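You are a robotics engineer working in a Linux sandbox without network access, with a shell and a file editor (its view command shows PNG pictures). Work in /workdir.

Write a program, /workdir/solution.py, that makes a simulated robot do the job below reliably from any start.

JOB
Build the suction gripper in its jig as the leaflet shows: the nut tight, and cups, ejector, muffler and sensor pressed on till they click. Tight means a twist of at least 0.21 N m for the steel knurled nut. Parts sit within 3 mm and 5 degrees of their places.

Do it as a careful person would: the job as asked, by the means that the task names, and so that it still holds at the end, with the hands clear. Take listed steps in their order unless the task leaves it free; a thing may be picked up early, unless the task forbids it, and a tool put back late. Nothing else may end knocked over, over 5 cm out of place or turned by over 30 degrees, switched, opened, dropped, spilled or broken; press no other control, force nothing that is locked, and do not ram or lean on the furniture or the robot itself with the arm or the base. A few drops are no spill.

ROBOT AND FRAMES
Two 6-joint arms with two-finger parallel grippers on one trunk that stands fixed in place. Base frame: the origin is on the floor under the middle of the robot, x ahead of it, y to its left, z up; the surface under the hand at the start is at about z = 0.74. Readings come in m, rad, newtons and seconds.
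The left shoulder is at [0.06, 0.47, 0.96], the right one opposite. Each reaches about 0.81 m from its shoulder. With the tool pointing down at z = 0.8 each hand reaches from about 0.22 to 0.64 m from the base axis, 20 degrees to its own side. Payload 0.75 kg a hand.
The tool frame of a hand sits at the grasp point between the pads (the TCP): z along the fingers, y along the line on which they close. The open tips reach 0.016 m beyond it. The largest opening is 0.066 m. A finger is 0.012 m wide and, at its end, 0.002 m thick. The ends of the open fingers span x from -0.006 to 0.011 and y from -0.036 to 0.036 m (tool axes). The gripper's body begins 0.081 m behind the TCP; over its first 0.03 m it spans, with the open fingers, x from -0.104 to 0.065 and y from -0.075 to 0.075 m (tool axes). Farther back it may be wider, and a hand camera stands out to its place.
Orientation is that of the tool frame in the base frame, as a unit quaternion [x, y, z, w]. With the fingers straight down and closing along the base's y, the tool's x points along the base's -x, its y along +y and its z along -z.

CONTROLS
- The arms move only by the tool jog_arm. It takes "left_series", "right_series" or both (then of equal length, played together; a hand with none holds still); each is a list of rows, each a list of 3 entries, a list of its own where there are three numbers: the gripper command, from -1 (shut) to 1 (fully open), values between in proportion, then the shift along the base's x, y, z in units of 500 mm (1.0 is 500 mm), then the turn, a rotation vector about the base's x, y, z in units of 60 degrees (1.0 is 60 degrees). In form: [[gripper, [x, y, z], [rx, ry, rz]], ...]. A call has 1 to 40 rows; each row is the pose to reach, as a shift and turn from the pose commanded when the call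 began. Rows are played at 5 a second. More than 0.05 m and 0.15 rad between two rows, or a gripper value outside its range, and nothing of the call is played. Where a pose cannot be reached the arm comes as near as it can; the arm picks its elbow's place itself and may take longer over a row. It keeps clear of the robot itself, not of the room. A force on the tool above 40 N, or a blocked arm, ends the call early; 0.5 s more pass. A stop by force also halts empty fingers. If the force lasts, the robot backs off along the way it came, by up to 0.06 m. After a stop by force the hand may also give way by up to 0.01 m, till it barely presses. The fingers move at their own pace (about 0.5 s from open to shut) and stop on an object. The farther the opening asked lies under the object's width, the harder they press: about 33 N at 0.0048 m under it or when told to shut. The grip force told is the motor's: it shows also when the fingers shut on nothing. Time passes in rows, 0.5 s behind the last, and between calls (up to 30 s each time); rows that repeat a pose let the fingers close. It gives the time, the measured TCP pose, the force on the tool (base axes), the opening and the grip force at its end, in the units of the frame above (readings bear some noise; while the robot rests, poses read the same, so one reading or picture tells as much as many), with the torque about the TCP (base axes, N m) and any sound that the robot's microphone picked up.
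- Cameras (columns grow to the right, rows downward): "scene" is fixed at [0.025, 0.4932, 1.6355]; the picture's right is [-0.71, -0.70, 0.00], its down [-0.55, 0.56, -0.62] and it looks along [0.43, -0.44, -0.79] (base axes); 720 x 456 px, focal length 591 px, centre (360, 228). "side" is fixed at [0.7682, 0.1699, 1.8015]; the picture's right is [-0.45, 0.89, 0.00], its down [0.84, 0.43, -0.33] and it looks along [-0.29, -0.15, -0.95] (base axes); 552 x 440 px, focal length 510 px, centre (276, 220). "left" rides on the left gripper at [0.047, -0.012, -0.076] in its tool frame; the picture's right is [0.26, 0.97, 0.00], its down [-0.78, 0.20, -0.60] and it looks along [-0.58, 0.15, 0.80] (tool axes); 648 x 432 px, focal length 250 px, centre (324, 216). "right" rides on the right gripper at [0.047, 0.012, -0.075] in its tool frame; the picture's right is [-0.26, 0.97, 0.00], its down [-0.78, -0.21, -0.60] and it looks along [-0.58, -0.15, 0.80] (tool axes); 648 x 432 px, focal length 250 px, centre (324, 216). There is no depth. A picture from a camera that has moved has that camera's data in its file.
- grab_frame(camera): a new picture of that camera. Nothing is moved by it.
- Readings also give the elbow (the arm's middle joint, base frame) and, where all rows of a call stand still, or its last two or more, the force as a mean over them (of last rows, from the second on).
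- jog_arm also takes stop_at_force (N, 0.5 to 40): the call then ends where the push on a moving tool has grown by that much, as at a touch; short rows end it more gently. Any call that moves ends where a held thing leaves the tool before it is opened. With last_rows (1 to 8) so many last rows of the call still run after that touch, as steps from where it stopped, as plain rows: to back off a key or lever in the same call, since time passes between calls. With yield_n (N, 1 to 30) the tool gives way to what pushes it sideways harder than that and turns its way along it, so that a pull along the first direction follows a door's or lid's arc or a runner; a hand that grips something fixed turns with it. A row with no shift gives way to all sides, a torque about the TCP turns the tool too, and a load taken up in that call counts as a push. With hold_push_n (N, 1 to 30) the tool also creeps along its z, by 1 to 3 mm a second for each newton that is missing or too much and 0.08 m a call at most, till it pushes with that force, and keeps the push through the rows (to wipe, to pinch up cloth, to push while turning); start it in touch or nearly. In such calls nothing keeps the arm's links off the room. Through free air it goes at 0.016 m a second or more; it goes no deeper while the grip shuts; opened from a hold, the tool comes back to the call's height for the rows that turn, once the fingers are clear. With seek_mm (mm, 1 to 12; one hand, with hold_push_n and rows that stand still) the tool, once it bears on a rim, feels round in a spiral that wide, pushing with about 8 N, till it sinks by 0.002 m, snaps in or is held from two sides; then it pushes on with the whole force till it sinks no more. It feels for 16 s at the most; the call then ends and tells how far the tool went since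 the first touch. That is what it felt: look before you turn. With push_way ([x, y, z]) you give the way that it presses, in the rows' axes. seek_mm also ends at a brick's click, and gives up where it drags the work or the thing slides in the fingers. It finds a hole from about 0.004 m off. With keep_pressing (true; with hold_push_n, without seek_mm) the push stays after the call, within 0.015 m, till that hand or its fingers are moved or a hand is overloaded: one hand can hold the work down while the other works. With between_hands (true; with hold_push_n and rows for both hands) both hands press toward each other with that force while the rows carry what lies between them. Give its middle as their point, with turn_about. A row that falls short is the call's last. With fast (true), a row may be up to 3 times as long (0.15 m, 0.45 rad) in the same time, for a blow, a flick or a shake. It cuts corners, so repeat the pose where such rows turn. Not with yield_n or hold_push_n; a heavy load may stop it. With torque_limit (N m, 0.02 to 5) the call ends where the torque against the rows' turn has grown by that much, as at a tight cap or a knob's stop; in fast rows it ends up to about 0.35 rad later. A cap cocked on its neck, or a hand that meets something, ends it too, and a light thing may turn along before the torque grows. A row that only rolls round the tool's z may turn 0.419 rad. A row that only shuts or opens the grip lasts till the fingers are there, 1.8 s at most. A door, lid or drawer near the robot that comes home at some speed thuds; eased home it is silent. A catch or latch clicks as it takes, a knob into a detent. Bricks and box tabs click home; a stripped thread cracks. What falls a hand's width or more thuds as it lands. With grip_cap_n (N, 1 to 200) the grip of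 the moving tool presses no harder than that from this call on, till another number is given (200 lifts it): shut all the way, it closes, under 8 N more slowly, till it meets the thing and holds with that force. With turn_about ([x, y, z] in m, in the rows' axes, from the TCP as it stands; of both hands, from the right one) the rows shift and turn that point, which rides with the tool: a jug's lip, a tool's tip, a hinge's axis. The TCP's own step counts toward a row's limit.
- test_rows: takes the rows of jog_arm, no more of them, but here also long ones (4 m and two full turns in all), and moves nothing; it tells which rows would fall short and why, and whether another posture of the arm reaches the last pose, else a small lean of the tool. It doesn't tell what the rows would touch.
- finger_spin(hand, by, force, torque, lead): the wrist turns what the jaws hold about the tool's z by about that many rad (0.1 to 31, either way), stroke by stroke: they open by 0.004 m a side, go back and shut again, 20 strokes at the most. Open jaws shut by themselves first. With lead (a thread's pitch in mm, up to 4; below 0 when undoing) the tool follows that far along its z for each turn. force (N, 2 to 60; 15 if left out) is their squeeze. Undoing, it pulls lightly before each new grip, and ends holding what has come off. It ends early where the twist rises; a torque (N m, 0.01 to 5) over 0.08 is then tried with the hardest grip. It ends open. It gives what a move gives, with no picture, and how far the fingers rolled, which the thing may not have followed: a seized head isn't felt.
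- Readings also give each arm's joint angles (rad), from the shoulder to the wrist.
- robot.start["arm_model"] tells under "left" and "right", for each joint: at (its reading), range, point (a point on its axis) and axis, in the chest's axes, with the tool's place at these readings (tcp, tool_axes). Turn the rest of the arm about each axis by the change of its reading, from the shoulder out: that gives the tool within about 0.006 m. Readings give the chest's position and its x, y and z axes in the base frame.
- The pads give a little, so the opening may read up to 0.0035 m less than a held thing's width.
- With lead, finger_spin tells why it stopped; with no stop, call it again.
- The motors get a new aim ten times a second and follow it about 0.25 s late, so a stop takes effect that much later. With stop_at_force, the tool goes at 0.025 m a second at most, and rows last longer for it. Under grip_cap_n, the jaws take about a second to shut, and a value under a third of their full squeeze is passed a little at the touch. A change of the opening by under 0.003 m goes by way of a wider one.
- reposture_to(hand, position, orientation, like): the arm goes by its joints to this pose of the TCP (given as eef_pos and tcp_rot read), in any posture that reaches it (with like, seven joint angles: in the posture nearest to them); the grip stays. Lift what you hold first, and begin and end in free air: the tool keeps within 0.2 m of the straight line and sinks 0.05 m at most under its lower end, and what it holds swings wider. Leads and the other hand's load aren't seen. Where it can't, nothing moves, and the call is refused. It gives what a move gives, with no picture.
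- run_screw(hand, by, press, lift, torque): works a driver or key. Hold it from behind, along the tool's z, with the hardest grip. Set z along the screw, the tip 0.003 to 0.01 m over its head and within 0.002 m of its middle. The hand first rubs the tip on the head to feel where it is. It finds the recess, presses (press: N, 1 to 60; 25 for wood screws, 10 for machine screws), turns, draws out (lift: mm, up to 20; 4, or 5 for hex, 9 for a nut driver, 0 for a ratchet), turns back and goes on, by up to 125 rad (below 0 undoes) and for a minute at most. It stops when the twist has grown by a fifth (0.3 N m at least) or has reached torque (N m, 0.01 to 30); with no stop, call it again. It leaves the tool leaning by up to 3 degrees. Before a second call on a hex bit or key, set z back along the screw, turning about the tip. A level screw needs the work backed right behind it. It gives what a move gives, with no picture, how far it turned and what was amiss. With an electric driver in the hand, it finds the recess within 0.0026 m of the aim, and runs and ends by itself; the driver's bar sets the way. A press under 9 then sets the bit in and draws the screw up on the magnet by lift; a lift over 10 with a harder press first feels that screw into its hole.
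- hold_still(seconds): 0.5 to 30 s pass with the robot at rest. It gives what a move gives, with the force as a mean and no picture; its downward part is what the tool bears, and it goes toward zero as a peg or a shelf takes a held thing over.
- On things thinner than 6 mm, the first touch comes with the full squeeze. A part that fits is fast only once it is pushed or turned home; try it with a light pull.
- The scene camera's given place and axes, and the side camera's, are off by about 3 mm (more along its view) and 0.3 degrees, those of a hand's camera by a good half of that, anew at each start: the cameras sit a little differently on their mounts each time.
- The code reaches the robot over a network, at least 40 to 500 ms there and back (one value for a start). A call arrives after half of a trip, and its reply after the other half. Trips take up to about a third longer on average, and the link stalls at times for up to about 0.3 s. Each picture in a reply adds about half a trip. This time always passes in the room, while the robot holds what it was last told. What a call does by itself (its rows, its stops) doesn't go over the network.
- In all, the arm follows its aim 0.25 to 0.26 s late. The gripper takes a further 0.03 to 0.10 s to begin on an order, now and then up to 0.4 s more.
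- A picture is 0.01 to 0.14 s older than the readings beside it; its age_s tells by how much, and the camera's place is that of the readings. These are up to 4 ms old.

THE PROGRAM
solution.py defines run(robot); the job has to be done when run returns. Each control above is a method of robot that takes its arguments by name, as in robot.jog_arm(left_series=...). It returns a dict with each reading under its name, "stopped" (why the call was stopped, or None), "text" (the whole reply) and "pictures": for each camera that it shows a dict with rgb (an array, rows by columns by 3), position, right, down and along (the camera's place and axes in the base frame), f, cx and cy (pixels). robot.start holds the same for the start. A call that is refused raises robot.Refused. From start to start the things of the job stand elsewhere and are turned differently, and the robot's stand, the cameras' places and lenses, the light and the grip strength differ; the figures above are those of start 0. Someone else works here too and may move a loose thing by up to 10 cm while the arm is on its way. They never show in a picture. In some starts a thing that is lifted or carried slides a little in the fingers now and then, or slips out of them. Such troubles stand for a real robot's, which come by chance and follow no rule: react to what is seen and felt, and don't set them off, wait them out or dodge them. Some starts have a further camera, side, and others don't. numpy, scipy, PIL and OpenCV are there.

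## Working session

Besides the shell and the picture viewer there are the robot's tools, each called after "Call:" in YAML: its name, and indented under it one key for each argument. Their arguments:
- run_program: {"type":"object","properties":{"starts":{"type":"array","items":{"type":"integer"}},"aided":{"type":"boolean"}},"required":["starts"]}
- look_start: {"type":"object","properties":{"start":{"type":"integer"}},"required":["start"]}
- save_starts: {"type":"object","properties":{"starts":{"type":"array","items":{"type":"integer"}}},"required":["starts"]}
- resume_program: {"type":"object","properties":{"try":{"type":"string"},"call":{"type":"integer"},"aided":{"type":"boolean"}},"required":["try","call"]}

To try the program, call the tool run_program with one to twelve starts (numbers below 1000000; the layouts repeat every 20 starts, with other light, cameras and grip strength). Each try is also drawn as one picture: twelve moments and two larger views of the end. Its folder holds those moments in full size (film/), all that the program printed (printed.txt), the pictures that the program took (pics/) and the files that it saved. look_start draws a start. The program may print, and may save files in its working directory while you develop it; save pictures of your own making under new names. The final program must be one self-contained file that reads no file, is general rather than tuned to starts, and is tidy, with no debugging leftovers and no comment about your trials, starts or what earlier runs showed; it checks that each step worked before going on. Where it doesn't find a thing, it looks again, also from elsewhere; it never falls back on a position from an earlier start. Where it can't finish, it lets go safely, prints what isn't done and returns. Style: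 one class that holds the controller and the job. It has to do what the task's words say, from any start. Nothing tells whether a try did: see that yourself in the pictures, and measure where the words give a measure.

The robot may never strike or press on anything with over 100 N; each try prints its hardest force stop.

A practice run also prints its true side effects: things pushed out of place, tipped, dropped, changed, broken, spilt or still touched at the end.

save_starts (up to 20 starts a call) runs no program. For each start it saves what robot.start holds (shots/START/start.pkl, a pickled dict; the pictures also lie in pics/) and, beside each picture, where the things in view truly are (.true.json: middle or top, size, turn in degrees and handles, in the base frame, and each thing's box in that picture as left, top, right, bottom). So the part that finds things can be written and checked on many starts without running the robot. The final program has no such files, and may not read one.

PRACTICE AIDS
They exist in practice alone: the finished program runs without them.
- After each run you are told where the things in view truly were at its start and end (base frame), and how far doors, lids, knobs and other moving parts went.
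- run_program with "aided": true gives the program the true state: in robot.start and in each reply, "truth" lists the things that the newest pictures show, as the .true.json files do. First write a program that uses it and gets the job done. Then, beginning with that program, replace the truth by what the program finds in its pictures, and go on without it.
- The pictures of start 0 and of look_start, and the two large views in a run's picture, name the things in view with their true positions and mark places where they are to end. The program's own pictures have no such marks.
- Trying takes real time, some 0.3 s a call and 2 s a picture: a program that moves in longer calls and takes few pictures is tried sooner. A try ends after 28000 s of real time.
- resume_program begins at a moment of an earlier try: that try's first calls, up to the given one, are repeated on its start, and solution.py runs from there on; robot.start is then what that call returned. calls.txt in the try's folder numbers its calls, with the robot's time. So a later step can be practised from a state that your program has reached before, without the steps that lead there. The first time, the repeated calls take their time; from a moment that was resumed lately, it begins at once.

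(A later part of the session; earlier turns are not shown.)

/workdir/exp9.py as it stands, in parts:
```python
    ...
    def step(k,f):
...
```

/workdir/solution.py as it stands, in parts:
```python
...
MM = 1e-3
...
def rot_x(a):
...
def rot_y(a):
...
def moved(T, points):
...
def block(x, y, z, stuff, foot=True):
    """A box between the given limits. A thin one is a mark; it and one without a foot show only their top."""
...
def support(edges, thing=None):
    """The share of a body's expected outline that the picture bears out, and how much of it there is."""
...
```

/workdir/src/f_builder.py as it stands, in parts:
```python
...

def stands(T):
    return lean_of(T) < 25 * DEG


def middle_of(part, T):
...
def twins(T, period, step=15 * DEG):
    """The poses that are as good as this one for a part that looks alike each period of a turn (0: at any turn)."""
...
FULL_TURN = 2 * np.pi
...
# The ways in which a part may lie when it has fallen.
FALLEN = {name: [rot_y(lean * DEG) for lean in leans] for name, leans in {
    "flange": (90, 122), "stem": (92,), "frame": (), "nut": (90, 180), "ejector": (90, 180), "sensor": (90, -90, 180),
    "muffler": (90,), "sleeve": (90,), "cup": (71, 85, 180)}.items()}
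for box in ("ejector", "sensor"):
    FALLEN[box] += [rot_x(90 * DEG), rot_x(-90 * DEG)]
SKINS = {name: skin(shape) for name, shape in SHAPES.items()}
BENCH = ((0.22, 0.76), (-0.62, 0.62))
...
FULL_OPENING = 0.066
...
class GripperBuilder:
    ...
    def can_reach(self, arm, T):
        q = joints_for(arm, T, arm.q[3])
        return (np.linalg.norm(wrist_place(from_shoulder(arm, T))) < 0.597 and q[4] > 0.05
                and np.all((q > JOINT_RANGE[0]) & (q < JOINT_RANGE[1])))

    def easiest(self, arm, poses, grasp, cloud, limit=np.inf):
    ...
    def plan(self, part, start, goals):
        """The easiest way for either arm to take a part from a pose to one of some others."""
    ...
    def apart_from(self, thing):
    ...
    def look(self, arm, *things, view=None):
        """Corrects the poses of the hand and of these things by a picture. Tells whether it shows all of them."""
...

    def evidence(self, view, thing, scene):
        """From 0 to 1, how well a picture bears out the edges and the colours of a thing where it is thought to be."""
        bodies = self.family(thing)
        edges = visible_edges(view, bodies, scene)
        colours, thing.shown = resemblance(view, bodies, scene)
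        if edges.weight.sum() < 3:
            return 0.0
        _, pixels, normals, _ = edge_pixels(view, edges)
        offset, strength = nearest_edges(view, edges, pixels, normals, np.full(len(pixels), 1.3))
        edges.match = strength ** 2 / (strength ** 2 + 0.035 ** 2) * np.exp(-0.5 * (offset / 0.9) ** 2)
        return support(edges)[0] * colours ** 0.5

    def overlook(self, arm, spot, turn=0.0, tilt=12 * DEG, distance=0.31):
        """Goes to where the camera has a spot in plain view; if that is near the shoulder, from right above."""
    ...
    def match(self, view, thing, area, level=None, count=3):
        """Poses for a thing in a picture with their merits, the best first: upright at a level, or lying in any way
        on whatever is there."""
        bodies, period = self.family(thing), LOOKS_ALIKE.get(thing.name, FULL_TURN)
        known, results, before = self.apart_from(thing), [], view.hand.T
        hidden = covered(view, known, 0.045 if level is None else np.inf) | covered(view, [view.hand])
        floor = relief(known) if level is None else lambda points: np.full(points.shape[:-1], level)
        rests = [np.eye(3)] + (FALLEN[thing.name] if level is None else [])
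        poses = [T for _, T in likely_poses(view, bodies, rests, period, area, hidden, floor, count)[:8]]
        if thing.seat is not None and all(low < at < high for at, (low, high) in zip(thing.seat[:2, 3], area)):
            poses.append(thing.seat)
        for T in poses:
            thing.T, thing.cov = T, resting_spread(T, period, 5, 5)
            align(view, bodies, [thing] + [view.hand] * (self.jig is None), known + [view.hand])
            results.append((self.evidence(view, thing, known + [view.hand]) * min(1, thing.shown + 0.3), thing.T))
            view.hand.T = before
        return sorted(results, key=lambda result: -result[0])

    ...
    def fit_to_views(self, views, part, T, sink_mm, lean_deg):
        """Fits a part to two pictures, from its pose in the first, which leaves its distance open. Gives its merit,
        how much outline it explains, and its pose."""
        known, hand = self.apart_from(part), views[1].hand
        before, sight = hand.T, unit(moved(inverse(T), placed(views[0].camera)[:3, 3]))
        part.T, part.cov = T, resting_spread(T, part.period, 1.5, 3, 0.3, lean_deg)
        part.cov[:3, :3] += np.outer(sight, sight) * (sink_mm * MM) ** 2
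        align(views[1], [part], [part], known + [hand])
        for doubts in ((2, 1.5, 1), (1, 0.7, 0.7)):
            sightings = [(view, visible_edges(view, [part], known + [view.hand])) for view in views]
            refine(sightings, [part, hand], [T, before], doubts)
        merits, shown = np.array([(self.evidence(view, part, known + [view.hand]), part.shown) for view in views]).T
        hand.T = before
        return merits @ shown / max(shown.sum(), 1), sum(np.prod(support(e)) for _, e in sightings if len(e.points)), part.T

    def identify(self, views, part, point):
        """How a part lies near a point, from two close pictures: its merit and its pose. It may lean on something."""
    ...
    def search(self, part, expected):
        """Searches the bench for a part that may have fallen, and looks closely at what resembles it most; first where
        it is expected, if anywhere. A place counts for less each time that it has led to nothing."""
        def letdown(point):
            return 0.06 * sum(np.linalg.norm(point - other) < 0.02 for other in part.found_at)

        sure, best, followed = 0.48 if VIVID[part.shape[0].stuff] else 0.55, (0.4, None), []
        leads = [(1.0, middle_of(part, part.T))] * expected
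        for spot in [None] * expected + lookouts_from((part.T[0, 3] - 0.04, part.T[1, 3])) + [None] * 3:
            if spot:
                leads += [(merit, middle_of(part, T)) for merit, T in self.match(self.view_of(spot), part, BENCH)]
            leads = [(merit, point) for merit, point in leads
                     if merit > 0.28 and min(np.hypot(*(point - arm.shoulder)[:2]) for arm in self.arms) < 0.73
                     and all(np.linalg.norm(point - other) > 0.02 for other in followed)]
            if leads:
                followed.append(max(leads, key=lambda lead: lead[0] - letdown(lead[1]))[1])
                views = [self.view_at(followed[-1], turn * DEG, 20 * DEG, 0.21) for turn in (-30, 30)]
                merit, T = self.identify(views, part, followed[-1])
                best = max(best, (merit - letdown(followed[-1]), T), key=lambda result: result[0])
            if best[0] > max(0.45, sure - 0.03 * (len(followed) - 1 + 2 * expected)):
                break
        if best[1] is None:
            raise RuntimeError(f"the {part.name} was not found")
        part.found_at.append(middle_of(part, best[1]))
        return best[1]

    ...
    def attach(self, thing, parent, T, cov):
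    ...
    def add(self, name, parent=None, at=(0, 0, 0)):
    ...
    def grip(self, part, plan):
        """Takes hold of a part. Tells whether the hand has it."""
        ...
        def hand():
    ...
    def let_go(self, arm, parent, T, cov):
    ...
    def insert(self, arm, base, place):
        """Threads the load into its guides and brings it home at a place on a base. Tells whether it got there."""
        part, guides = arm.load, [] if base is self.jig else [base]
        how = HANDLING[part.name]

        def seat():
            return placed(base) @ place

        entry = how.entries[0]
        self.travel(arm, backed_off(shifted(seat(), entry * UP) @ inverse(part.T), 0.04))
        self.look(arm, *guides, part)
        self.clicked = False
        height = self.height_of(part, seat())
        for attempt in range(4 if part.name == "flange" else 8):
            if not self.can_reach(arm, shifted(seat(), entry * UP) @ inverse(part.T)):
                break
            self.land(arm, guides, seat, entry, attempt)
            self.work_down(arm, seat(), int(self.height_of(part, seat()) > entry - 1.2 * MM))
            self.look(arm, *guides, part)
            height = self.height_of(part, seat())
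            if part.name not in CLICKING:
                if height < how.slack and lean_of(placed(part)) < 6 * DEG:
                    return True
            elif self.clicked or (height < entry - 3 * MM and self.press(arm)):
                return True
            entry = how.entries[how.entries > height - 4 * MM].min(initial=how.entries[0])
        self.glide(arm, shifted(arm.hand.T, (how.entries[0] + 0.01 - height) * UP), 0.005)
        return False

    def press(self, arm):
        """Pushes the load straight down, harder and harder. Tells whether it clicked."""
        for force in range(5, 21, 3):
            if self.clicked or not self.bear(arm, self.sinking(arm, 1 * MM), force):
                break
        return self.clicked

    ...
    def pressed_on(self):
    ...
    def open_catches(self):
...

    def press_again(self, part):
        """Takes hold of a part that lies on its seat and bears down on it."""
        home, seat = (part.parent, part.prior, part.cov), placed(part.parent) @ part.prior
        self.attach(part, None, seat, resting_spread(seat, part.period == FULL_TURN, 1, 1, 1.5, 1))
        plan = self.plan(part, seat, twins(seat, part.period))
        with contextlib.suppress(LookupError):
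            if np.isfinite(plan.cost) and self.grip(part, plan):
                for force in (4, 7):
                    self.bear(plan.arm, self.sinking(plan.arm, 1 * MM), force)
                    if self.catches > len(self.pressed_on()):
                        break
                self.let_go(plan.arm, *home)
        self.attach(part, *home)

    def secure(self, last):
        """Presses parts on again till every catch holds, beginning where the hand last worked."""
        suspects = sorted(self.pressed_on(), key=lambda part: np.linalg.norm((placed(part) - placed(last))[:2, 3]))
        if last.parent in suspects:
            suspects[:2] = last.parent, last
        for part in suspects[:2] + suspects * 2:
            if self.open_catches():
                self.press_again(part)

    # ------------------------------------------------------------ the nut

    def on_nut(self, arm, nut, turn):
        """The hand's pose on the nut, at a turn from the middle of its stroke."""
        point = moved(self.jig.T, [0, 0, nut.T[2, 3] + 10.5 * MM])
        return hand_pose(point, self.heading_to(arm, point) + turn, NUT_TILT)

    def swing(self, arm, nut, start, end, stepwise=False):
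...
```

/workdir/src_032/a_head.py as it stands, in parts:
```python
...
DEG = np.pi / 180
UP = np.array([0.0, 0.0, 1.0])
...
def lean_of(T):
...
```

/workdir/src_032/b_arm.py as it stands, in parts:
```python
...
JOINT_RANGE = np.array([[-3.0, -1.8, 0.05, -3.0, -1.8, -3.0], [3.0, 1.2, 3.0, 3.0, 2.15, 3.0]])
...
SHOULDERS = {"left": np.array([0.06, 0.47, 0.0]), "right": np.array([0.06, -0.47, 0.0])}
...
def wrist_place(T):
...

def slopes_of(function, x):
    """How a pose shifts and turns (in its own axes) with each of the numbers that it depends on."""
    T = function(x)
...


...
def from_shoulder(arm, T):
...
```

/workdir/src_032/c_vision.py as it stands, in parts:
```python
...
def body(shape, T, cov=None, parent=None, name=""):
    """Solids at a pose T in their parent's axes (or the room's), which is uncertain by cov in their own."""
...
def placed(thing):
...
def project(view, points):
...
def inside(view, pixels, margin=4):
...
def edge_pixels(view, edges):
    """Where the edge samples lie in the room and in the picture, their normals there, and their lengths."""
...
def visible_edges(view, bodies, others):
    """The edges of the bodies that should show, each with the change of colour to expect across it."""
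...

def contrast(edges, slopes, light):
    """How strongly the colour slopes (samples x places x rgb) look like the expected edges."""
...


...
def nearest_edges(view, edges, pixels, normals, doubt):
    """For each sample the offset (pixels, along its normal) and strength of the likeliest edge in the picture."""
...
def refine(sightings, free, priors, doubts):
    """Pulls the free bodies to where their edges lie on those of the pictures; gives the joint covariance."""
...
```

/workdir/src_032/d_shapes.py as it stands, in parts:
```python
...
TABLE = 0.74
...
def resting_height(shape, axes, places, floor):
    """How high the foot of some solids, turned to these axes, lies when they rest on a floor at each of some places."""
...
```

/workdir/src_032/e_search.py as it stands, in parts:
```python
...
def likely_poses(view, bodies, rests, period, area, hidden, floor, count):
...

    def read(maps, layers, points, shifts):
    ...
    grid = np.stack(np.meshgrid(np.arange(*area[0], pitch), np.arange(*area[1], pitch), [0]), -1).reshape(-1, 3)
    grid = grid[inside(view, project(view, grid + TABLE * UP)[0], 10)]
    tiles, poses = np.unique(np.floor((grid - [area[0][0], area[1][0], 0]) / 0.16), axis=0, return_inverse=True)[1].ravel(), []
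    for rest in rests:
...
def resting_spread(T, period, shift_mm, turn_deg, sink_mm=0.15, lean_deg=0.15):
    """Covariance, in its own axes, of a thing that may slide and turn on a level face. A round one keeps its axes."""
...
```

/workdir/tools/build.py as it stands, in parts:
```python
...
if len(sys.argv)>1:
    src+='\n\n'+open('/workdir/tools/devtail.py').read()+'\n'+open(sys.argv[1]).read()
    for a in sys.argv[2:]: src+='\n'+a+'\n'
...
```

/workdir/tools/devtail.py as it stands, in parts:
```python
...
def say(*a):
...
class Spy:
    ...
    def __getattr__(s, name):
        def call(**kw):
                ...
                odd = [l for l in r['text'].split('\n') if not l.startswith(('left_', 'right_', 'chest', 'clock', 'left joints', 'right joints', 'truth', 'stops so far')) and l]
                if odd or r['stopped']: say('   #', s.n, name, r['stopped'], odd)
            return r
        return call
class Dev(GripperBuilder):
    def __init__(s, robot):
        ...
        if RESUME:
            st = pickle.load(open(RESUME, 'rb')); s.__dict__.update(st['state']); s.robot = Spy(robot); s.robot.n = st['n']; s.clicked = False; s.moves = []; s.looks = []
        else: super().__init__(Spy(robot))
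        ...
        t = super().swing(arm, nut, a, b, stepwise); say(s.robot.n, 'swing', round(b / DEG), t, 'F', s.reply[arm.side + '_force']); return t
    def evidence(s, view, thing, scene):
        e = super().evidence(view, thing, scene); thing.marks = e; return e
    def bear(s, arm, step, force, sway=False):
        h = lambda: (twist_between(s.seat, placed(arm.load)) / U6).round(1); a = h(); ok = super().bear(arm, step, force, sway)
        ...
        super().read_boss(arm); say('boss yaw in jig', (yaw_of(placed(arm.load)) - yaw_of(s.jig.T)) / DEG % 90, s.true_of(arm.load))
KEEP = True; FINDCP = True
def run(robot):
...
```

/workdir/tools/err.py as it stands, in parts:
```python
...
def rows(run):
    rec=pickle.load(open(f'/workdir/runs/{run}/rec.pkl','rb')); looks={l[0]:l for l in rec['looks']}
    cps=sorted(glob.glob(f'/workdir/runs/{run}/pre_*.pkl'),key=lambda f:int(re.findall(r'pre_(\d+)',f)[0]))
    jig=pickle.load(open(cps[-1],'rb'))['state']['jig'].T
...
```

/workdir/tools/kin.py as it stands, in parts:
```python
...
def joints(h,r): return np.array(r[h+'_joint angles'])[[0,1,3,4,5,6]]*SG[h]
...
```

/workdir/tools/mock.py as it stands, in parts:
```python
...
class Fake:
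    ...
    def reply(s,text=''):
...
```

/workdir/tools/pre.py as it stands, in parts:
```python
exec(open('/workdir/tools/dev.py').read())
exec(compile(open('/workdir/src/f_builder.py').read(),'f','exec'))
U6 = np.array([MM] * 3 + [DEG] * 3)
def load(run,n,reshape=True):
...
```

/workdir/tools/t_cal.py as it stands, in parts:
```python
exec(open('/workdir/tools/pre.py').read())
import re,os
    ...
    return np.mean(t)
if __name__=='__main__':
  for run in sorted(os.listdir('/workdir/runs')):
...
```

```bash
cd /workdir; python3 - <<'EOF'
p='src/f_builder.py'; s=open(p).read()
def rep(a,b):
    global s
    assert s.count(a)==1,(s.count(a),a); s=s.replace(a,b)
a=s.index('    def press_again(self, part):'); b=s.index('    # ------------------------------------------------------------ the nut')
s=s[:a]+'''    def press_again(self, part):
        """Takes hold of a part that lies on its seat and bears down on it. Tells whether it clicked."""
        home, seat = (part.parent, part.prior, part.cov), placed(part.parent) @ part.prior
        self.attach(part, None, seat, resting_spread(seat, part.period == FULL_TURN, 1, 1, 1.5, 1))
        plan, self.clicked = self.plan(part, seat, twins(seat, part.period)), False
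        with contextlib.suppress(LookupError):
            if np.isfinite(plan.cost) and self.grip(part, plan):
                self.press(plan.arm, 8)
                self.let_go(plan.arm, *home)
        self.attach(part, *home)
        return self.clicked

    def secure(self, last):
        """Presses parts on again till every catch holds, beginning where the hand last worked."""
        suspects = sorted(self.pressed_on(), key=lambda part: np.linalg.norm((placed(part) - placed(last))[:2, 3]))
        if last.parent in suspects:
            suspects[:2] = last.parent, last
        for part in suspects * 2:
            for _ in range(3):
                if not (self.open_catches() and self.press_again(part)):
                    break
        if self.open_catches():
            raise RuntimeError("a part has sprung off its catch and will not click again")

'''+s[b:]
rep('''    def press(self, arm):
        """Pushes the load straight down, harder and harder. Tells whether it clicked."""
        for force in range(5, 21, 3):''','''    def press(self, arm, hardest):
        """Pushes the load straight down, harder and harder. Tells whether it clicked."""
        for force in range(5, hardest + 1, 3):''')
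rep("self.press(arm)):","self.press(arm, 17)):")
open(p,'w').write(s)
EOF
grep -nE "note (INJECT|find_again|found|identify|pick|no route|shove)|match cup" runs/032_start105/log.txt | tail -32 | sed -E 's/array//g; s/ +/ /g; s/\[ /[/g' | cut -c1-210
```

```text
1131:note found [400.55 42.62 740.21] lean 0 true [400.04 42.83 756. ] yaw -35.0 tilt 0 d [-0.48 0.2 -0.21]
1138:note pick cup False lean 0 call 830
1139:note find_again cup call 830 LookupError: the cup was not where it should be true [423.43 94.05 754. ] yaw -87.0 tilt 83 d [22.9 51.42 -2.21]
1144:834 match cup [(0.64, [417.0, 79.0, 753.0], 63, 85), (0.53, [420.0, 79.0, 748.0], 70, 71), (0.29, [451.0, 87.0, 748.0], 168, 71)]
1149:838 match cup [(0.3, [417.0, 79.0, 753.0], 65, 85), (0.24, [418.0, 78.0, 748.0], 68, 71), (0.17, [426.0, 103.0, 740.0], 0, 0)]
1150:838 match cup [(0.62, [420.0, 79.0, 748.0], 71, 71), (0.6, [416.0, 79.0, 753.0], 63, 85), (0.34, [419.0, 80.0, 748.0], 58, 71)]
1151:838 note identify cup near [424.64 93.22 754.28] 0.45 (([416.44, 79.43, 752.94]), 85)
1154:840 match cup [(0.66, [417.0, 79.0, 753.0], 63, 85), (0.63, [420.0, 79.0, 748.0], 70, 71), (0.29, [442.0, 100.0, 748.0], -172, 71)]
1157:842 match cup [(0.42, [461.0, 385.0, 788.0], -134, 71), (0.34, [413.0, 321.0, 793.0], 0, 85), (0.34, [435.0, 320.0, 780.0], 0, 0)]
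1162:846 match cup [(0.41, [459.0, 380.0, 812.0], -72, 180), (0.34, [468.0, 372.0, 788.0], 139, 71), (0.3, [453.0, 385.0, 780.0], 0, 0)]
1163:846 match cup [(0.45, [458.0, 379.0, 812.0], 91, 180), (0.36, [469.0, 386.0, 788.0], -153, 71), (0.34, [465.0, 391.0, 788.0], -135, 71)]
1164:846 note identify cup near [450.74 373.82 793.42] 0.84 (([462.22, 379.35, 753.51]), 8)
1165:note found [462.22 379.35 753.51] lean 8 true [459.6 380.02 764. ] yaw -6.0 tilt 0 d [-0.29 0.89 -5.34]
1273:note pick cup False lean 0 call 917
1274:note find_again cup call 917 LookupError: the cup was not where it should be true [423.43 94.05 754. ] yaw -87.0 tilt 83 d [-36.94 -285.77 -10.27]
1289:928 match cup [(0.41, [418.0, 78.0, 753.0], 66, 85), (0.38, [443.0, 84.0, 748.0], 119, 71), (0.36, [437.0, 84.0, 748.0], 105, 71)]
1294:932 match cup [(0.33, [417.0, 79.0, 753.0], 65, 85), (0.25, [418.0, 78.0, 748.0], 68, 71), (0.23, [417.0, 78.0, 749.0], 62, 72)]
1295:932 match cup [(0.64, [420.0, 79.0, 748.0], 71, 71), (0.63, [417.0, 79.0, 753.0], 63, 85), (0.24, [443.0, 100.0, 748.0], -172, 71)]
1296:932 note identify cup near [424.26 92.82 754.25] 0.48 (([416.63, 79.52, 752.94]), 85)
1299:934 match cup [(0.06, [475.0, 150.0, 758.0], -103, 71), (0.06, [472.0, 157.0, 765.0], -86, 85), (0.05, [473.0, 150.0, 758.0], -69, 71)]
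1300:934 match cup [(0.07, [444.0, 88.0, 748.0], 137, 71), (0.04, [568.0, 306.0, 781.0], 110, 180), (0.04, [497.0, 110.0, 812.0], -5, 0)]
1303:936 match cup [(0.32, [415.0, 79.0, 753.0], 58, 85), (0.32, [420.0, 79.0, 748.0], 69, 71), (0.3, [413.0, 81.0, 753.0], 36, 85)]
1304:936 match cup [(0.11, [504.0, 98.0, 855.0], -179, 180), (0.09, [753.0, 14.0, 748.0], 155, 71), (0.07, [676.0, -46.0, 748.0], 137, 71)]
1307:938 match cup [(0.02, [739.0, 163.0, 753.0], -35, 85), (0.01, [579.0, 362.0, 786.0], -14, 180), (0.0, [737.0, 373.0, 748.0], -171, 71)]
1310:940 match cup [(0.04, [498.0, 108.0, 812.0], -5, 0), (0.01, [703.0, 45.0, 748.0], 34, 71), (0.0, [696.0, 50.0, 753.0], 52, 85)]
1313:942 match cup [(0.25, [531.0, -27.0, 848.0], -67, 71), (0.23, [528.0, -27.0, 849.0], -54, 71), (0.16, [727.0, -213.0, 753.0], -87, 85)]
1316:944 match cup [(0.65, [420.0, 79.0, 748.0], 70, 71), (0.64, [417.0, 80.0, 753.0], 60, 85), (0.28, [443.0, 100.0, 748.0], -171, 71)]
1320:947 match cup [(0.55, [541.0, -81.0, 848.0], -121, 71), (0.26, [510.0, -90.0, 848.0], -1, 71), (0.22, [687.0, 60.0, 748.0], -121, 71)]
1325:951 match cup [(0.35, [557.0, -69.0, 852.0], -151, 71), (0.34, [495.0, -68.0, 876.0], -126, 180), (0.27, [548.0, -75.0, 876.0], 31, 180)]
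1326:951 match cup [(0.38, [551.0, -64.0, 852.0], -100, 71), (0.38, [546.0, -92.0, 844.0], 0, 0), (0.35, [543.0, -115.0, 857.0], 80, 85)]
1327:951 note identify cup near [533.05 -93.34 853.18] 0.84 (([557.2 , -73.19, 813.92]), 2)
1328:note found [557.2 -73.19 813.92] lean 2 true [557.96 -71.85 828. ] yaw -29.0 tilt 0 d [1.01 1.77 -1.92]
```

```bash
cd /workdir; cat > tools/t_fresh.py <<'EOF'
exec(open('/workdir/tools/pre.py').read())
import re,glob,sys,os
cases=[]
for d in sorted(glob.glob('/workdir/runs/03[12]_start*')):
    L=open(d+'/log.txt').read().split('\n'); true=None
    for l in L:
        m=re.match(r'note find_again (\w+) .*true \[([^\]]*)\]',l)
        if l.startswith('note find_again'): true=np.array(m.group(2).split(),float) if m else None
        m=re.match(r'(\d+) note identify (\w+) near \[([^\]]*)\] ([\d.]+)',l)
        if m and float(m.group(4))>0.35: cases.append((d.split('/')[-1],int(m.group(1)),m.group(2),np.array(m.group(3).split(),float)*1e-3,float(m.group(4)),true))
def views_of(run,n):
    ns=sorted(k for k in (int(f.split('_')[-1][:-4]) for f in glob.glob(f'/workdir/runs/{run}/pre_*.pkl')) if k<=n)[-2:]; vs=[]
    for k in ns:
        b,arm,_,view=load(run,k); b.look(arm,view=view)
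        view.hand=body(arm.hand.shape,arm.hand.T,arm.hand.cov); view.camera=body([],arm.camera.T,parent=view.hand); vs.append(view)
    return b,vs
if __name__=='__main__':
  print(len(cases)) if sys.argv[1]=='0' else None
  for run,n,name,point,old,true in cases[int(sys.argv[1])::2]:
    b,vs=views_of(run,n); part=b.add(name); b.things=b.apart_from(part)
    f=f'/tmp/fr_{run}_{n}.pkl'
    if os.path.exists(f) and not os.environ.get('REDO'): m,T=pickle.load(open(f,'rb'))
    else: m,T=b.identify(vs,part,point); pickle.dump((m,T),open(f,'wb'))
    if T is None: print(run,n,name,old,'none'); continue
    part.T=T; sh=[]
    for v in vs:
        e=visible_edges(v,[part],b.things+[v.hand])
        if len(e.points)==0: sh.append(np.nan); continue
        refine([(v,e)],[],[],()) if 0 else None
        _,px,nn,_=edge_pixels(v,e); off,st=nearest_edges(v,e,px,nn,np.full(len(px),1.3)); e.match=st**2/(st**2+0.035**2)*np.exp(-0.5*(off/0.9)**2)
        o=visible_edges(v,b.things,[v.hand]); _,qx,qn,ql=edge_pixels(v,o)
        D=px[:,None]-qx; same=((np.abs(np.sum(D*qn,2))<2.5)&(np.linalg.norm(D,axis=2)<3+ql/2)&(np.abs(nn@qn.T)>0.92)).any(1) if len(qx) else np.zeros(len(px),bool)
        w=e.weight*np.where(e.outer,1,0.3)*e.match; sh.append(w@same/max(w.sum(),1e-9))
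    print(run[2:].replace('_start',''),n,name,old,'%.2f'%m,'known',np.round(sh,2),'lean %d'%(lean_of(T)/DEG),'err','?' if true is None else int(np.linalg.norm(middle_of(part,T)*1e3-true)),flush=True)
EOF
export OMP_NUM_THREADS=1; (timeout 570 python3 tools/t_fresh.py 0 > /tmp/s0.txt 2>&1 & timeout 570 python3 tools/t_fresh.py 1 > /tmp/s1.txt 2>&1; wait); cat /tmp/s0.txt /tmp/s1.txt | sed -E 's/ +/ /g' | awk '{k=$7; gsub(/\[/,"",k); if (k+0>0.12 || $8+0>0.12 || NF<8) print; else n++} END {print n, "others with share < 0.12"}' | sort -k3,3 | cut -c1-100
```

```text
176
1100 903 cup 0.76 0.76 known [0.14 0.03] lean 0 err 0
2105 846 cup 0.84 0.84 known [0.99 1. ] lean 8 err 287
2105 951 cup 0.84 0.84 known [0.99 1. ] lean 1 err 227
2115 493 ejector 0.65 0.65 known [0.85 0.91] lean 88 err 150
2115 500 ejector 0.66 0.63 known [0.91 0.95] lean 88 err 151
2115 507 ejector 0.57 0.58 known [0.93 0.92] lean 177 err 151
2115 514 ejector 0.59 0.59 known [0.87 0.95] lean 86 err 151
2115 533 ejector 0.57 0.57 known [0.66 0.64] lean 178 err 148
2115 540 ejector 0.62 0.62 known [0.67 0.63] lean 86 err 147
2115 558 ejector 0.6 0.60 known [0.03 0.13] lean 87 err 145
2115 576 ejector 0.55 0.55 known [0. 0.14] lean 86 err 142
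2115 674 ejector 0.39 0.39 known [0.07 0.26] lean 179 err 290
2115 689 ejector 0.42 0.42 known [0.46 0.18] lean 89 err 360
2115 695 ejector 0.38 0.38 known [0.06 0.25] lean 179 err 290
2115 726 ejector 0.53 0.53 known [0.11 0.2 ] lean 81 err 278
1114 350 nut 0.38 0.38 known [0.28 0.18] lean 14 err 322
1114 361 nut 0.41 0.40 known [0.82 0.38] lean 97 err 128
1114 385 nut 0.4 0.40 known [0.75 0.35] lean 96 err 234
1114 392 nut 0.42 0.42 known [0.37 0.82] lean 90 err 239
1114 400 nut 0.46 0.46 known [0.43 0.06] lean 111 err 235
1114 406 nut 0.36 0.36 known [0.43 0.5 ] lean 89 err 238
1114 411 nut 0.36 0.28 known [0.86 0.33] lean 83 err 171
1114 416 nut 0.43 0.43 known [0.71 0.77] lean 90 err 441
2119 338 nut 0.52 0.52 known [0.17 0.77] lean 73 err 258
2119 344 nut 0.45 0.45 known [0.45 0.47] lean 15 err 275
2119 350 nut 0.48 0.47 known [0.55 0.78] lean 90 err 152
2119 371 nut 0.48 0.47 known [0.24 0.36] lean 164 err 1338
2119 377 nut 0.4 0.41 known [0.39 0.38] lean 173 err 1176
2119 383 nut 0.43 0.43 known [0.28 0.51] lean 92 err 1327
2119 389 nut 0.46 0.46 known [0.29 0.12] lean 90 err 1256
2119 408 nut 0.46 0.46 known [0.1 0.21] lean 161 err 1336
2119 416 nut 0.36 0.36 known [0.39 0.12] lean 90 err 1334
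2119 424 nut 0.46 0.47 known [0.28 0.08] lean 90 err 1256
2119 453 nut 0.4 0.41 known [0.29 0.25] lean 100 err 1333
2119 465 nut 0.5 0.50 known [0.54 0.8 ] lean 90 err 1259
2119 478 nut 0.37 0.53 known [0.27 0.73] lean 88 err 1335
2119 490 nut 0.49 0.49 known [0.49 0.78] lean 90 err 1259
2119 522 nut 0.37 0.37 known [0.43 0.79] lean 90 err 1336
2119 528 nut 0.46 0.51 known [0.39 0.86] lean 89 err 1338
2119 534 nut 0.44 0.45 known [0.21 0.13] lean 90 err 1256
2119 547 nut 0.39 0.39 known [0.35 0.48] lean 156 err 1341
2119 559 nut 0.42 0.42 known [0.53 0.51] lean 90 err 1256
2119 567 nut 0.45 0.46 known [0.26 0.14] lean 98 err 1333
2119 579 nut 0.42 0.43 known [0.17 0.73] lean 85 err 1179
2119 585 nut 0.42 0.43 known [0.24 0.33] lean 171 err 1335
2119 591 nut 0.54 0.54 known [0.48 0.83] lean 90 err 1258
2119 610 nut 0.39 0.39 known [0.37 0.34] lean 4 err 1333
2119 616 nut 0.53 0.52 known [0.46 0.82] lean 90 err 1259
2119 636 nut 0.55 0.55 known [0.35 0.6 ] lean 92 err 1335
2119 644 nut 0.38 0.43 known [0.19 0.27] lean 92 err 1331
2119 652 nut 0.51 0.51 known [0.45 0.84] lean 90 err 1259
2119 672 nut 0.48 0.48 known [0.34 0.84] lean 89 err 1333
1100 210 stem 0.41 0.40 known [0.66 0.6 ] lean 6 err 195
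1107 205 stem 0.4 0.40 known [0.03 0.21] lean 20 err 180
1107 211 stem 0.75 0.75 known [0.16 0.07] lean 83 err 0
121 others with share < 0.12
```

```bash
cd /workdir; python3 - <<'EOF'
def edit(p,*pairs):
    s=open(p).read()
    for a,b in pairs:
        assert s.count(a)==1,(s.count(a),a); s=s.replace(a,b)
    open(p,'w').write(s)
edit('src/c_vision.py',('''def contrast(edges, slopes, light):''','''def runs_along(view, edges, bodies):
    """Which of some edge samples lie, in a picture, on an edge of these other bodies."""
    _, pixels, normals, _ = edge_pixels(view, edges)
    _, their_pixels, their_normals, lengths = edge_pixels(view, visible_edges(view, bodies, []))
    offsets = pixels[:, None] - their_pixels
    close = (np.abs(np.sum(offsets * their_normals, 2)) < 2.5) & (np.linalg.norm(offsets, axis=2) < 3 + lengths / 2)
    return np.any(close & (np.abs(normals @ their_normals.T) > 0.92), axis=1)


def contrast(edges, slopes, light):'''))
edit('src/f_builder.py',
('''    def evidence(self, view, thing, scene):
        """From 0 to 1, how well a picture bears out the edges and the colours of a thing where it is thought to be."""
''','''    def evidence(self, view, thing, scene, wary=False):
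        """From 0 to 1, how well a picture bears out the edges and the colours of a thing where it is thought to be.
        If wary, edges that the rest of the scene explains do not count."""
'''),
('''np.exp(-0.5 * (offset / 0.9) ** 2)
        return support''','''np.exp(-0.5 * (offset / 0.9) ** 2)
        if wary:
            edges.match[runs_along(view, edges, scene)] *= 0.2
        return support'''),
('''            results.append((self.evidence(view, thing, known + [view.hand]) * min(1, thing.shown + 0.3), thing.T))
''','''            merit = self.evidence(view, thing, known + [view.hand], wary=True)
            results.append((merit * min(1, thing.shown + 0.3), thing.T))
'''),
('''        merits, shown = np.array([(self.evidence(view, part, known + [view.hand]), part.shown) for view in views]).T
''','''        merits, shown = np.array([(self.evidence(view, part, known + [view.hand], wary=True), part.shown)
                                  for view in views]).T
'''),
('''            leads = [(merit, point) for merit, point in leads
                     if merit > 0.28 and min(np.hypot(*(point - arm.shoulder)[:2]) for arm in self.arms) < 0.73
                     and all(np.linalg.norm(point - other) > 0.02 for other in followed)]
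''','''            leads = [(merit, point) for merit, point in leads
                     if merit > 0.28 and all(np.linalg.norm(point - other) > 0.02 for other in followed)]
'''))
edit('src/e_search.py',('''    grid = grid[inside(view, project(view, grid + TABLE * UP)[0], 10)]
''','''    at_hand = np.min([np.linalg.norm(grid - shoulder, axis=1) for shoulder in SHOULDERS.values()], axis=0) < 0.73
    grid = grid[at_hand & inside(view, project(view, grid + TABLE * UP)[0], 10)]
'''))
edit('tools/devtail.py',('''    def evidence(s, view, thing, scene):
        e = super().evidence(view, thing, scene); thing.marks = e; return e
''','''    def evidence(s, view, thing, scene, wary=False):
        e = super().evidence(view, thing, scene, wary); thing.marks = e; return e
    def press_again(s, part):
        r = super().press_again(part); say('note press_again', part.name, r, 'catches', s.catches, 'of', len(s.pressed_on()), 'call', s.robot.n); return r
'''),("s.clicked = False; s.moves","s.clicked = False; s.catches = getattr(s, 'catches', CATCHES); s.moves"),("KEEP = True;","CATCHES = 0; KEEP = True;"),
("                if odd or r['stopped']: say('   #', s.n, name, r['stopped'], odd)\n","                if odd or r['stopped']: say('   #', s.n, name, r['stopped'], odd)\n            if name == 'grab_frame' and 'heard' in r['text']: say('   #', s.n, name, r['text'])\n"))
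EOF
ls shots | head -30 | tr '\n' ' '; python3 - <<'EOF'
import json,glob,numpy as np
# farthest start places from the nearer shoulder
w={}
for f in glob.glob('/workdir/shots/*/pics/*.true.json'):
    d=json.load(open(f)); d=d if isinstance(d,list) else d.get('things',d)
    for t in d:
        c=np.array(t.get('centre',t.get('middle',[0,0,0]))); r=min(np.hypot(c[0]-0.06,c[1]-s) for s in (0.47,-0.47))
        w[t['name']]=max(w.get(t['name'],0),r)
print({k:round(v,2) for k,v in w.items()})
EOF
ls tools
```

```text
0 1 10 11 12 13 14 15 16 17 18 19 2 3 4 5 6 7 8 9 {'round tool flange': np.float64(0.55), 'orange gripper frame': np.float64(0.65), 'steel cup stem': np.float64(0.66), 'red spring sleeve': np.float64(0.6), 'blue suction cup': np.float64(0.55), 'steel knurled nut': np.float64(0.53), 'black vacuum ejector': np.float64(0.5)}
base.py
build.py
dev.py
devtail.py
dimfit.py
dims.py
dims2.py
drops.py
err.py
fing.py
fit_all.py
fit_jig.py
fit_lag.py
fit_tip.py
geo.py
heard.py
kin.py
lag.pkl
lg.sh
mock.py
mont.py
plot.py
pre.py
show.py
sm.sh
start_hands.pkl
stat.py
t_cal.py
t_fresh.py
t_route.py
t_search.py
t_show.py
tr.sh
truthw.py
ts.sh
```

```bash
cd /workdir; awk 'length>120 {print FILENAME":"FNR": "$0}' src/*.py; cat tools/mock.py | head -40; python3 -m pyflakes --version 2>&1 | head -1
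```

```text
src/d_shapes.py:51:     return [block((-35, 35), y, (0, 14), "white") for y in ((-65, -55), (55, 65))] + [block((-6, 6), (-55, 55), (0, 3), "white")]
src/d_shapes.py:159:     for corners in sorted((moved(placed(b), part.corners) for b in bodies for part in b.shape), key=lambda c: c[:, 2].max()):
src/e_search.py:124:     tiles, poses = np.unique(np.floor((grid - [area[0][0], area[1][0], 0]) / 0.16), axis=0, return_inverse=True)[1].ravel(), []
src/e_search.py:135:                 merit = (read(colours, model.stuff, model.within, shifts) * read(edges, model.directions, model.edges, shifts)
src/e_search.py:143:             if len(kept) < count and all(np.linalg.norm(s[:3]) + radius * np.linalg.norm(s[3:]) > 0.8 * radius for s in steps):
src/f_builder.py:25:     heights = floor(moved(T, SKINS[part.name])[:, None] + np.array([(1, 1, 0), (1, -1, 0), (-1, 1, 0), (-1, -1, 0)]) * 4 * MM)
src/f_builder.py:45:         tips = np.array([(x, y * (width / 2 + gap), 0.016) for x in (-MM, 9 * MM) for y in (1, -1) for gap in (0, 0.008)])
src/f_builder.py:117:                                bias=np.zeros(6), last_look=None, opening=None, jaws=FULL_OPENING, parked=False, sure=False)
src/f_builder.py:164:             whole = not (self.reply["stopped"] or "out of reach" in self.reply["text"] or "short by" in self.reply["text"])
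src/f_builder.py:323:         if np.any(joints < JOINT_RANGE[0]) or np.any(joints > JOINT_RANGE[1]) or joints[:, 4].min() < 0.1 or cost > limit:
src/f_builder.py:406:             if resting_height(part.shape, T[:3, :3], T[:3, 3] + np.outer([0.015, 0.03], way), floor).max() > T[2, 3] + 3 * MM:
src/f_builder.py:408:             crowding = 30 * np.mean(floor(target + 0.03 * way + np.vstack([0.025 * ring, 0.04 * ring])) > own[:, 2].min() + 3 * MM)
src/f_builder.py:606:         return merits @ shown / max(shown.sum(), 1), sum(np.prod(support(e)) for _, e in sightings if len(e.points)), part.T
src/f_builder.py:790:             pushes += [axes @ [0.3 * np.cos(a) - 0.25, 0.15 * np.sin(a), -1] * force for a in np.arange(4, 15) * np.pi / 4]
src/f_builder.py:800:         """Works the load down its guides till it is home or stuck. Once it is in them, the grip is kept over the seat."""
# python3 tools/mock.py cp.pkl ... : runs the dev solution.py on an ideal robot without pictures, from checkpoints
import sys,os,pickle,time
os.chdir('/tmp'); src=open('/workdir/solution.py').read(); exec(compile(src,'solution.py','exec'))
class Fake:
    class Refused(Exception): pass
    def __init__(s): s.start={}; s.clock=0
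    def reply(s,text=''):
        r=dict(text=text,stopped=None,clock=s.clock)
        for a in s.b.arms:
            T=shifted(arm_pose(s.q[a.side]),a.shoulder); h=a.side
            r|={h+'_eef_pos':T[:3,3],h+'_tcp_rot':Rotation.from_matrix(T[:3,:3]).as_quat(),h+'_joint angles':np.insert(s.q[h]*JOINT_SIGNS[h],2,0),h+'_opening':s.o[h],h+'_force':[0,0,0],h+'_moment':[0,0,0.5*(a.jaws==0)],h+'_grasp_force':0}
        return r
    def hold_still(s,**k): return s.reply()
    def reposture_to(s,**k): return s.reply()
    def jog_arm(s,**k):
        for a in s.b.arms:
            rows=k.get(a.side+'_series')
            if not rows: continue
            assert 1<=len(rows)<=40
            P=np.array([[0]*6]+[r[1]+r[2] for r in rows]); s.clock+=0.2*len(rows)+0.8
            assert np.linalg.norm(np.diff(P[:,:3],axis=0),axis=1).max()<=0.1 and all(-1<=r[0]<=1 for r in rows)
            A=arm_pose(a.aim); q=s.q[a.side]
            for row in P[1:]:
                T=pose(A[:3,3]+row[:3]*0.5,Rotation.from_rotvec(row[3:]*60*DEG).as_matrix()@A[:3,:3])
                assert np.linalg.norm(wrist_place(T))<0.606,'out of reach'
                aim=arm_joints(T,q[3]); r=aim.copy()
                for _ in range(3): r=r+aim-s.b.aim_for(a,r)-a.bias
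                d=drag_of(r-aim); q=np.clip(q,r-d,r+d)
            s.q[a.side]=q; w=0
            for t in s.b.things:
                if t.name in HANDLING and np.linalg.norm(moved(placed(t),HANDLING[t.name].grip)-moved(true_pose(a,q),GRIP_POINT))<0.006 or t is a.load: w=HANDLING[t.name].width-0.001
            s.o[a.side]=max(w,(rows[-1][0]+1)/2*FULL_OPENING)
        return s.reply('heard: snap' if s.b.pressing else '')
class Mock(Dev):
    pressing=False
    def picture(s,arm): return None
    def look(s,arm,*things,view=None):
        s.last=''
        for t in things:
            t.seen=True; t.T=t.prior
python3.13: No module named pyflakes
```

```bash
cd /workdir; sed -n 1,92p src/c_vision.py
```

```text
# ---------------------------------------------------------------- convex solids, given in mm

COLOURS = {
    "mat": (62, 90, 90), "plate": (100, 100, 106), "black": (26, 26, 32), "tray": (56, 54, 58),
    "orange": (160, 76, 38), "red": (140, 40, 45), "blue": (50, 95, 150), "yellow": (165, 140, 50),
    "white": (200, 200, 195), "alloy": (118, 118, 118), "steel": (110, 110, 110), "hole": (40, 40, 40),
    "room": (120, 130, 130), "finger": (40, 40, 45), "brass": (125, 112, 90),
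}
STUFF = {name: k for k, name in enumerate(COLOURS)}
RGB = np.array(list(COLOURS.values()), float)
VIVID = np.isin(list(COLOURS), ["orange", "red", "blue", "yellow"])
FICKLE = np.isin(list(COLOURS), ["steel", "brass", "hole", "room"])


def solid(corners, stuff, points=(), steps=(), lathe=None):
    """A convex solid with samples of its sharp edges; a turned one also has an outline that moves with the view."""
    corners = np.asarray(corners, float) * MM
    planes = np.unique(ConvexHull(corners).equations.round(7), axis=0)
    middle = (corners.min(0) + corners.max(0)) / 2
    return SimpleNamespace(planes=planes, corners=corners, middle=middle, stuff=STUFF[stuff], lathe=lathe,
                           radius=np.linalg.norm(corners - middle, axis=1).max(),
                           points=np.reshape(points, (-1, 3)) * MM, steps=np.reshape(steps, (-1, 3)) * MM)


def block(x, y, z, stuff, foot=True):
    """A box between the given limits. A thin one is a mark; it and one without a foot show only their top."""
    ring = [(x[0], y[0]), (x[1], y[0]), (x[1], y[1]), (x[0], y[1])]
    low, high = ([np.array([*c, level], float) for c in ring] for level in z)
    lines = [(high[k], high[k - 1]) for k in range(4)]
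    if foot and z[1] - z[0] > 1:
        lines += [(low[k], low[k - 1]) for k in range(4)] + list(zip(low, high))
    points, steps = [], []
    for a, b in lines:
        count = int(np.ceil(np.linalg.norm(b - a) ** 0.75 - 1e-6))
        points += [a + (b - a) * (k + 0.5) / count for k in range(count)]
        steps += [(b - a) / count] * count
    return solid(low + high, stuff, points, steps)


def turned(profile, stuff, at=(0, 0), rims=True):
    """Solids turned about z from a profile of (height, radius) pairs."""
    solids = []
    for (z0, r0), (z1, r1) in zip(profile, profile[1:]):
        if z1 <= z0:
            continue
        angles = np.arange(24) * np.pi / 12
        corners = [(at[0] + r * np.cos(a), at[1] + r * np.sin(a), z) for z, r in ((z0, r0), (z1, r1)) for a in angles]
        points, steps = [], []
        for z, r in ([(z0, r0), (z1, r1)] if z1 - z0 > 0.5 else [(z1, r1)]) if rims else []:
            count = 8 * int(np.ceil(r ** 0.6 + 0.3))
            for a in (np.arange(count) + 0.5) * 2 * np.pi / count:
                points.append((at[0] + r * np.cos(a), at[1] + r * np.sin(a), z))
                steps.append(np.array([-np.sin(a), np.cos(a), 0]) * 2 * np.pi * r / count)
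        lathe = np.array([*at, z0, r0, z1, r1]) * MM if z1 - z0 > 0.9 else None
        solids.append(solid(corners, stuff, points, steps, lathe))
    return solids


def disc(radius, z, stuff, at=(0, 0)):
    """A round mark or the mouth of a hole, on a face at height z."""
    return turned([(z - 0.1, radius), (z + 0.1, radius)], stuff, at)


def outline(lathe, eye):
    """Samples of the two lines along which a cone's side turns away from the eye."""
    x, y, z0, r0, z1, r1 = lathe
    across = np.hypot(eye[0] - x, eye[1] - y) + 1e-9
    ratio = (r0 + (r1 - r0) * (eye[2] - z0) / (z1 - z0)) / across
    if abs(ratio) >= 1:
        return np.zeros((0, 3)), np.zeros((0, 3))
    count = int(np.ceil((z1 - z0) / (1.2 * MM) - 1e-6))
    points, steps = [], []
    for angle in np.arctan2(eye[1] - y, eye[0] - x) + np.arccos(ratio) * np.array([1, -1]):
        a = np.array([x + r0 * np.cos(angle), y + r0 * np.sin(angle), z0])
        b = np.array([x + r1 * np.cos(angle), y + r1 * np.sin(angle), z1])
        points.append(a + (b - a) * ((np.arange(count) + 0.5) / count)[:, None])
        steps.append(np.tile((b - a) / count, (count, 1)))
    return np.vstack(points), np.vstack(steps)


# ---------------------------------------------------------------- bodies and views

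def body(shape, T, cov=None, parent=None, name=""):
    """Solids at a pose T in their parent's axes (or the room's), which is uncertain by cov in their own."""
    return SimpleNamespace(shape=shape, T=T, cov=cov, parent=parent, name=name)


def placed(thing):
    return thing.T if thing.parent is None else placed(thing.parent) @ thing.T
```

```bash
cd /workdir; cat > tools/ed.py <<'EOF'
def edit(p,*pairs):
    s=open(p).read()
    for a,b in pairs:
        assert s.count(a)==1,(s.count(a),a); s=s.replace(a,b)
    open(p,'w').write(s)
EOF
python3 - <<'EOF'
exec(open('tools/ed.py').read())
edit('src/d_shapes.py',
('''    return [block((-35, 35), y, (0, 14), "white") for y in ((-65, -55), (55, 65))] + [block((-6, 6), (-55, 55), (0, 3), "white")]
''','''    rails = [block((-35, 35), y, (0, 14), "white") for y in ((-65, -55), (55, 65))]
    return rails + [block((-6, 6), (-55, 55), (0, 3), "white")]
'''),
('''    for corners in sorted((moved(placed(b), part.corners) for b in bodies for part in b.shape), key=lambda c: c[:, 2].max()):
''','''    solids = [moved(placed(b), part.corners) for b in bodies for part in b.shape]
    for corners in sorted(solids, key=lambda corners: corners[:, 2].max()):
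'''))
edit('src/e_search.py',
('''    tiles, poses = np.unique(np.floor((grid - [area[0][0], area[1][0], 0]) / 0.16), axis=0, return_inverse=True)[1].ravel(), []
''','''    tiles = np.unique(np.floor((grid - [area[0][0], area[1][0], 0]) / 0.16), axis=0, return_inverse=True)[1].ravel()
    poses = []
'''),
('''                merit = (read(colours, model.stuff, model.within, shifts) * read(edges, model.directions, model.edges, shifts)
''','''                merit = (read(colours, model.stuff, model.within, shifts)
                         * read(edges, model.directions, model.edges, shifts)
'''),
('''            if len(kept) < count and all(np.linalg.norm(s[:3]) + radius * np.linalg.norm(s[3:]) > 0.8 * radius for s in steps):
''','''            apart = all(np.linalg.norm(step[:3]) / radius + np.linalg.norm(step[3:]) > 0.8 for step in steps)
            if apart and len(kept) < count:
'''))
edit('src/f_builder.py',
('''    heights = floor(moved(T, SKINS[part.name])[:, None] + np.array([(1, 1, 0), (1, -1, 0), (-1, 1, 0), (-1, -1, 0)]) * 4 * MM)
''','''    around = np.array([(x, y, 0) for x in (-4, 4) for y in (-4, 4)]) * MM
    heights = floor(moved(T, SKINS[part.name])[:, None] + around)
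'''),
('''        tips = np.array([(x, y * (width / 2 + gap), 0.016) for x in (-MM, 9 * MM) for y in (1, -1) for gap in (0, 0.008)])
''','''        tips = np.array([(x, side * (width / 2 + gap), 16 * MM)
                         for x in (-MM, 9 * MM) for side in (1, -1) for gap in (0, 8 * MM)])
'''),
('''                               bias=np.zeros(6), last_look=None, opening=None, jaws=FULL_OPENING, parked=False, sure=False)
''','''                               bias=np.zeros(6), last_look=None, opening=None, jaws=FULL_OPENING, parked=False,
                               sure=False)
'''),
('''            whole = not (self.reply["stopped"] or "out of reach" in self.reply["text"] or "short by" in self.reply["text"])
            if not whole:
''','''            text = self.reply["text"]
            whole = not (self.reply["stopped"] or "out of reach" in text or "short by" in text)
            if not whole:
'''),
('''        if np.any(joints < JOINT_RANGE[0]) or np.any(joints > JOINT_RANGE[1]) or joints[:, 4].min() < 0.1 or cost > limit:
''','''        if not in_range(joints) or joints[:, 4].min() < 0.1 or cost > limit:
'''),
('''        return (np.linalg.norm(wrist_place(from_shoulder(arm, T))) < 0.597 and q[4] > 0.05
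                and np.all((q > JOINT_RANGE[0]) & (q < JOINT_RANGE[1])))
''','''        return np.linalg.norm(wrist_place(from_shoulder(arm, T))) < 0.597 and q[4] > 0.05 and in_range(q)
'''),
('''            if resting_height(part.shape, T[:3, :3], T[:3, 3] + np.outer([0.015, 0.03], way), floor).max() > T[2, 3] + 3 * MM:
                continue
            crowding = 30 * np.mean(floor(target + 0.03 * way + np.vstack([0.025 * ring, 0.04 * ring])) > own[:, 2].min() + 3 * MM)
''','''            on_the_way = T[:3, 3] + np.outer([0.015, 0.03], way)
            if resting_height(part.shape, T[:3, :3], on_the_way, floor).max() > T[2, 3] + 3 * MM:
                continue
            around = floor(target + 0.03 * way + np.vstack([0.025 * ring, 0.04 * ring]))
            crowding = 30 * np.mean(around > own[:, 2].min() + 3 * MM)
'''),
('''        return merits @ shown / max(shown.sum(), 1), sum(np.prod(support(e)) for _, e in sightings if len(e.points)), part.T
''','''        explained = sum(np.prod(support(edges)) for _, edges in sightings if len(edges.points))
        return merits @ shown / max(shown.sum(), 1), explained, part.T
'''),
('''            pushes += [axes @ [0.3 * np.cos(a) - 0.25, 0.15 * np.sin(a), -1] * force for a in np.arange(4, 15) * np.pi / 4]
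''','''            pushes += [axes @ [0.3 * np.cos(angle) - 0.25, 0.15 * np.sin(angle), -1] * force
                       for angle in np.arange(4, 15) * np.pi / 4]
'''),
('''        """Works the load down its guides till it is home or stuck. Once it is in them, the grip is kept over the seat."""
''','''        """Works the load down its guides till it is home or stuck; once in them, with the grip kept over the seat."""
'''),
('''FALLEN = {name: [rot_y(lean * DEG) for lean in leans] for name, leans in {
    "flange": (90, 122), "stem": (92,), "frame": (), "nut": (90, 180), "ejector": (90, 180), "sensor": (90, -90, 180),
    "muffler": (90,), "sleeve": (90,), "cup": (71, 85, 180)}.items()}
for box in ("ejector", "sensor"):
    FALLEN[box] += [rot_x(90 * DEG), rot_x(-90 * DEG)]
''','''FALLEN = {"flange": tipped(90, 122), "stem": tipped(92), "frame": [], "nut": tipped(90, 180), "muffler": tipped(90),
          "ejector": tipped(90, 180) + tipped(90, -90, turn=rot_x), "sleeve": tipped(90), "cup": tipped(71, 85, 180),
          "sensor": tipped(90, -90, 180) + tipped(90, -90, turn=rot_x)}
'''),
('''def stands(T):''','''def tipped(*leans, turn=rot_y):
    return [turn(lean * DEG) for lean in leans]


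def stands(T):'''))
edit('src/b_arm.py',('''def slopes_of(function, x):''','''def in_range(q):
    return np.all((q > JOINT_RANGE[0]) & (q < JOINT_RANGE[1]))


def slopes_of(function, x):'''))
EOF
awk 'length>120 {print FILENAME":"FNR": "$0}' src/*.py
python3 tools/build.py; python3 - <<'EOF'
import ast,re
s=open('/workdir/solution.py').read(); t=ast.parse(s)
names=[n.name for n in ast.walk(t) if isinstance(n,(ast.FunctionDef,))]+[x.id for n in t.body if isinstance(n,ast.Assign) for tg in n.targets for x in ast.walk(tg) if isinstance(x,ast.Name)]
print('unused:',[n for n in names if len(re.findall(r'\b'+n+r'\b',s))<2])
for f in ast.walk(t):
    if isinstance(f,ast.FunctionDef):
        st={x.id for x in ast.walk(f) if isinstance(x,ast.Name) and isinstance(x.ctx,ast.Store)}|{a.arg for a in f.args.args}; ld={x.id for x in ast.walk(f) if isinstance(x,ast.Name) and isinstance(x.ctx,ast.Load)}
        u=st-ld-{'_','self'}
        if u: print(f.name,u)
EOF
python3 tools/build.py exp9.py NDROP=0; timeout 200 python3 tools/mock.py runs/029_start4/cp_40.pkl 2>&1 | tail -5; tail -25 tools/mock.py
```

```text
2043 lines
unused: ['on_level', 'run', '__init__']
2220 lines
route left cup 0.4 final tilt [13.91 14.  ] heading [  2.85 -45.58] to [492.35 123.59 812.  ] cpu 0.3
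note insert cup left True tries 1 end [ -9.1  -0.9 -15.1] lean 2.4 call 523
note release cup True 
=== 18 526 clock 1238 cpu 29
done
            s.o[a.side]=max(w,(rows[-1][0]+1)/2*FULL_OPENING)
        return s.reply('heard: snap' if s.b.pressing else '')
class Mock(Dev):
    pressing=False
    def picture(s,arm): return None
    def look(s,arm,*things,view=None):
        s.last=''
        for t in things:
            t.seen=True; t.T=t.prior
            if t.name=='nut' and t.parent is s.jig and t.cov[0,0]<0.2e-6: t.T=pose(max(NUT_HOME,t.T[2,3]-0.001)*UP)
        return True
    def press(s,*a,**k):
        s.pressing=True; r=GripperBuilder.press(s,*a,**k); s.pressing=False; return r
    def checkpoint(s,tag): say('===',tag,s.robot.n,'clock',round(s.robot.r.clock),'cpu',round(time.process_time()))
def boss_merits(view,flange,others,yaws): return np.random.rand(len(yaws))
_say=say
def say(*a):
    _say(*a)
    if str(a[0]).startswith(('route','===','note')): print(*a)
for f in sys.argv[1:]:
    RESUME=os.path.join('/workdir',f); r=Fake(); b=Mock(r); r.b=b; r.q={a.side:a.q for a in b.arms}; r.o={a.side:a.opening for a in b.arms}
    for t in b.things: t.shape=SHAPES[t.name]; t.seat=getattr(t,"seat",None); t.found_at=[]
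    print('#####',f)
    try: job(b)
    except Exception: print(traceback.format_exc()[-900:])
```

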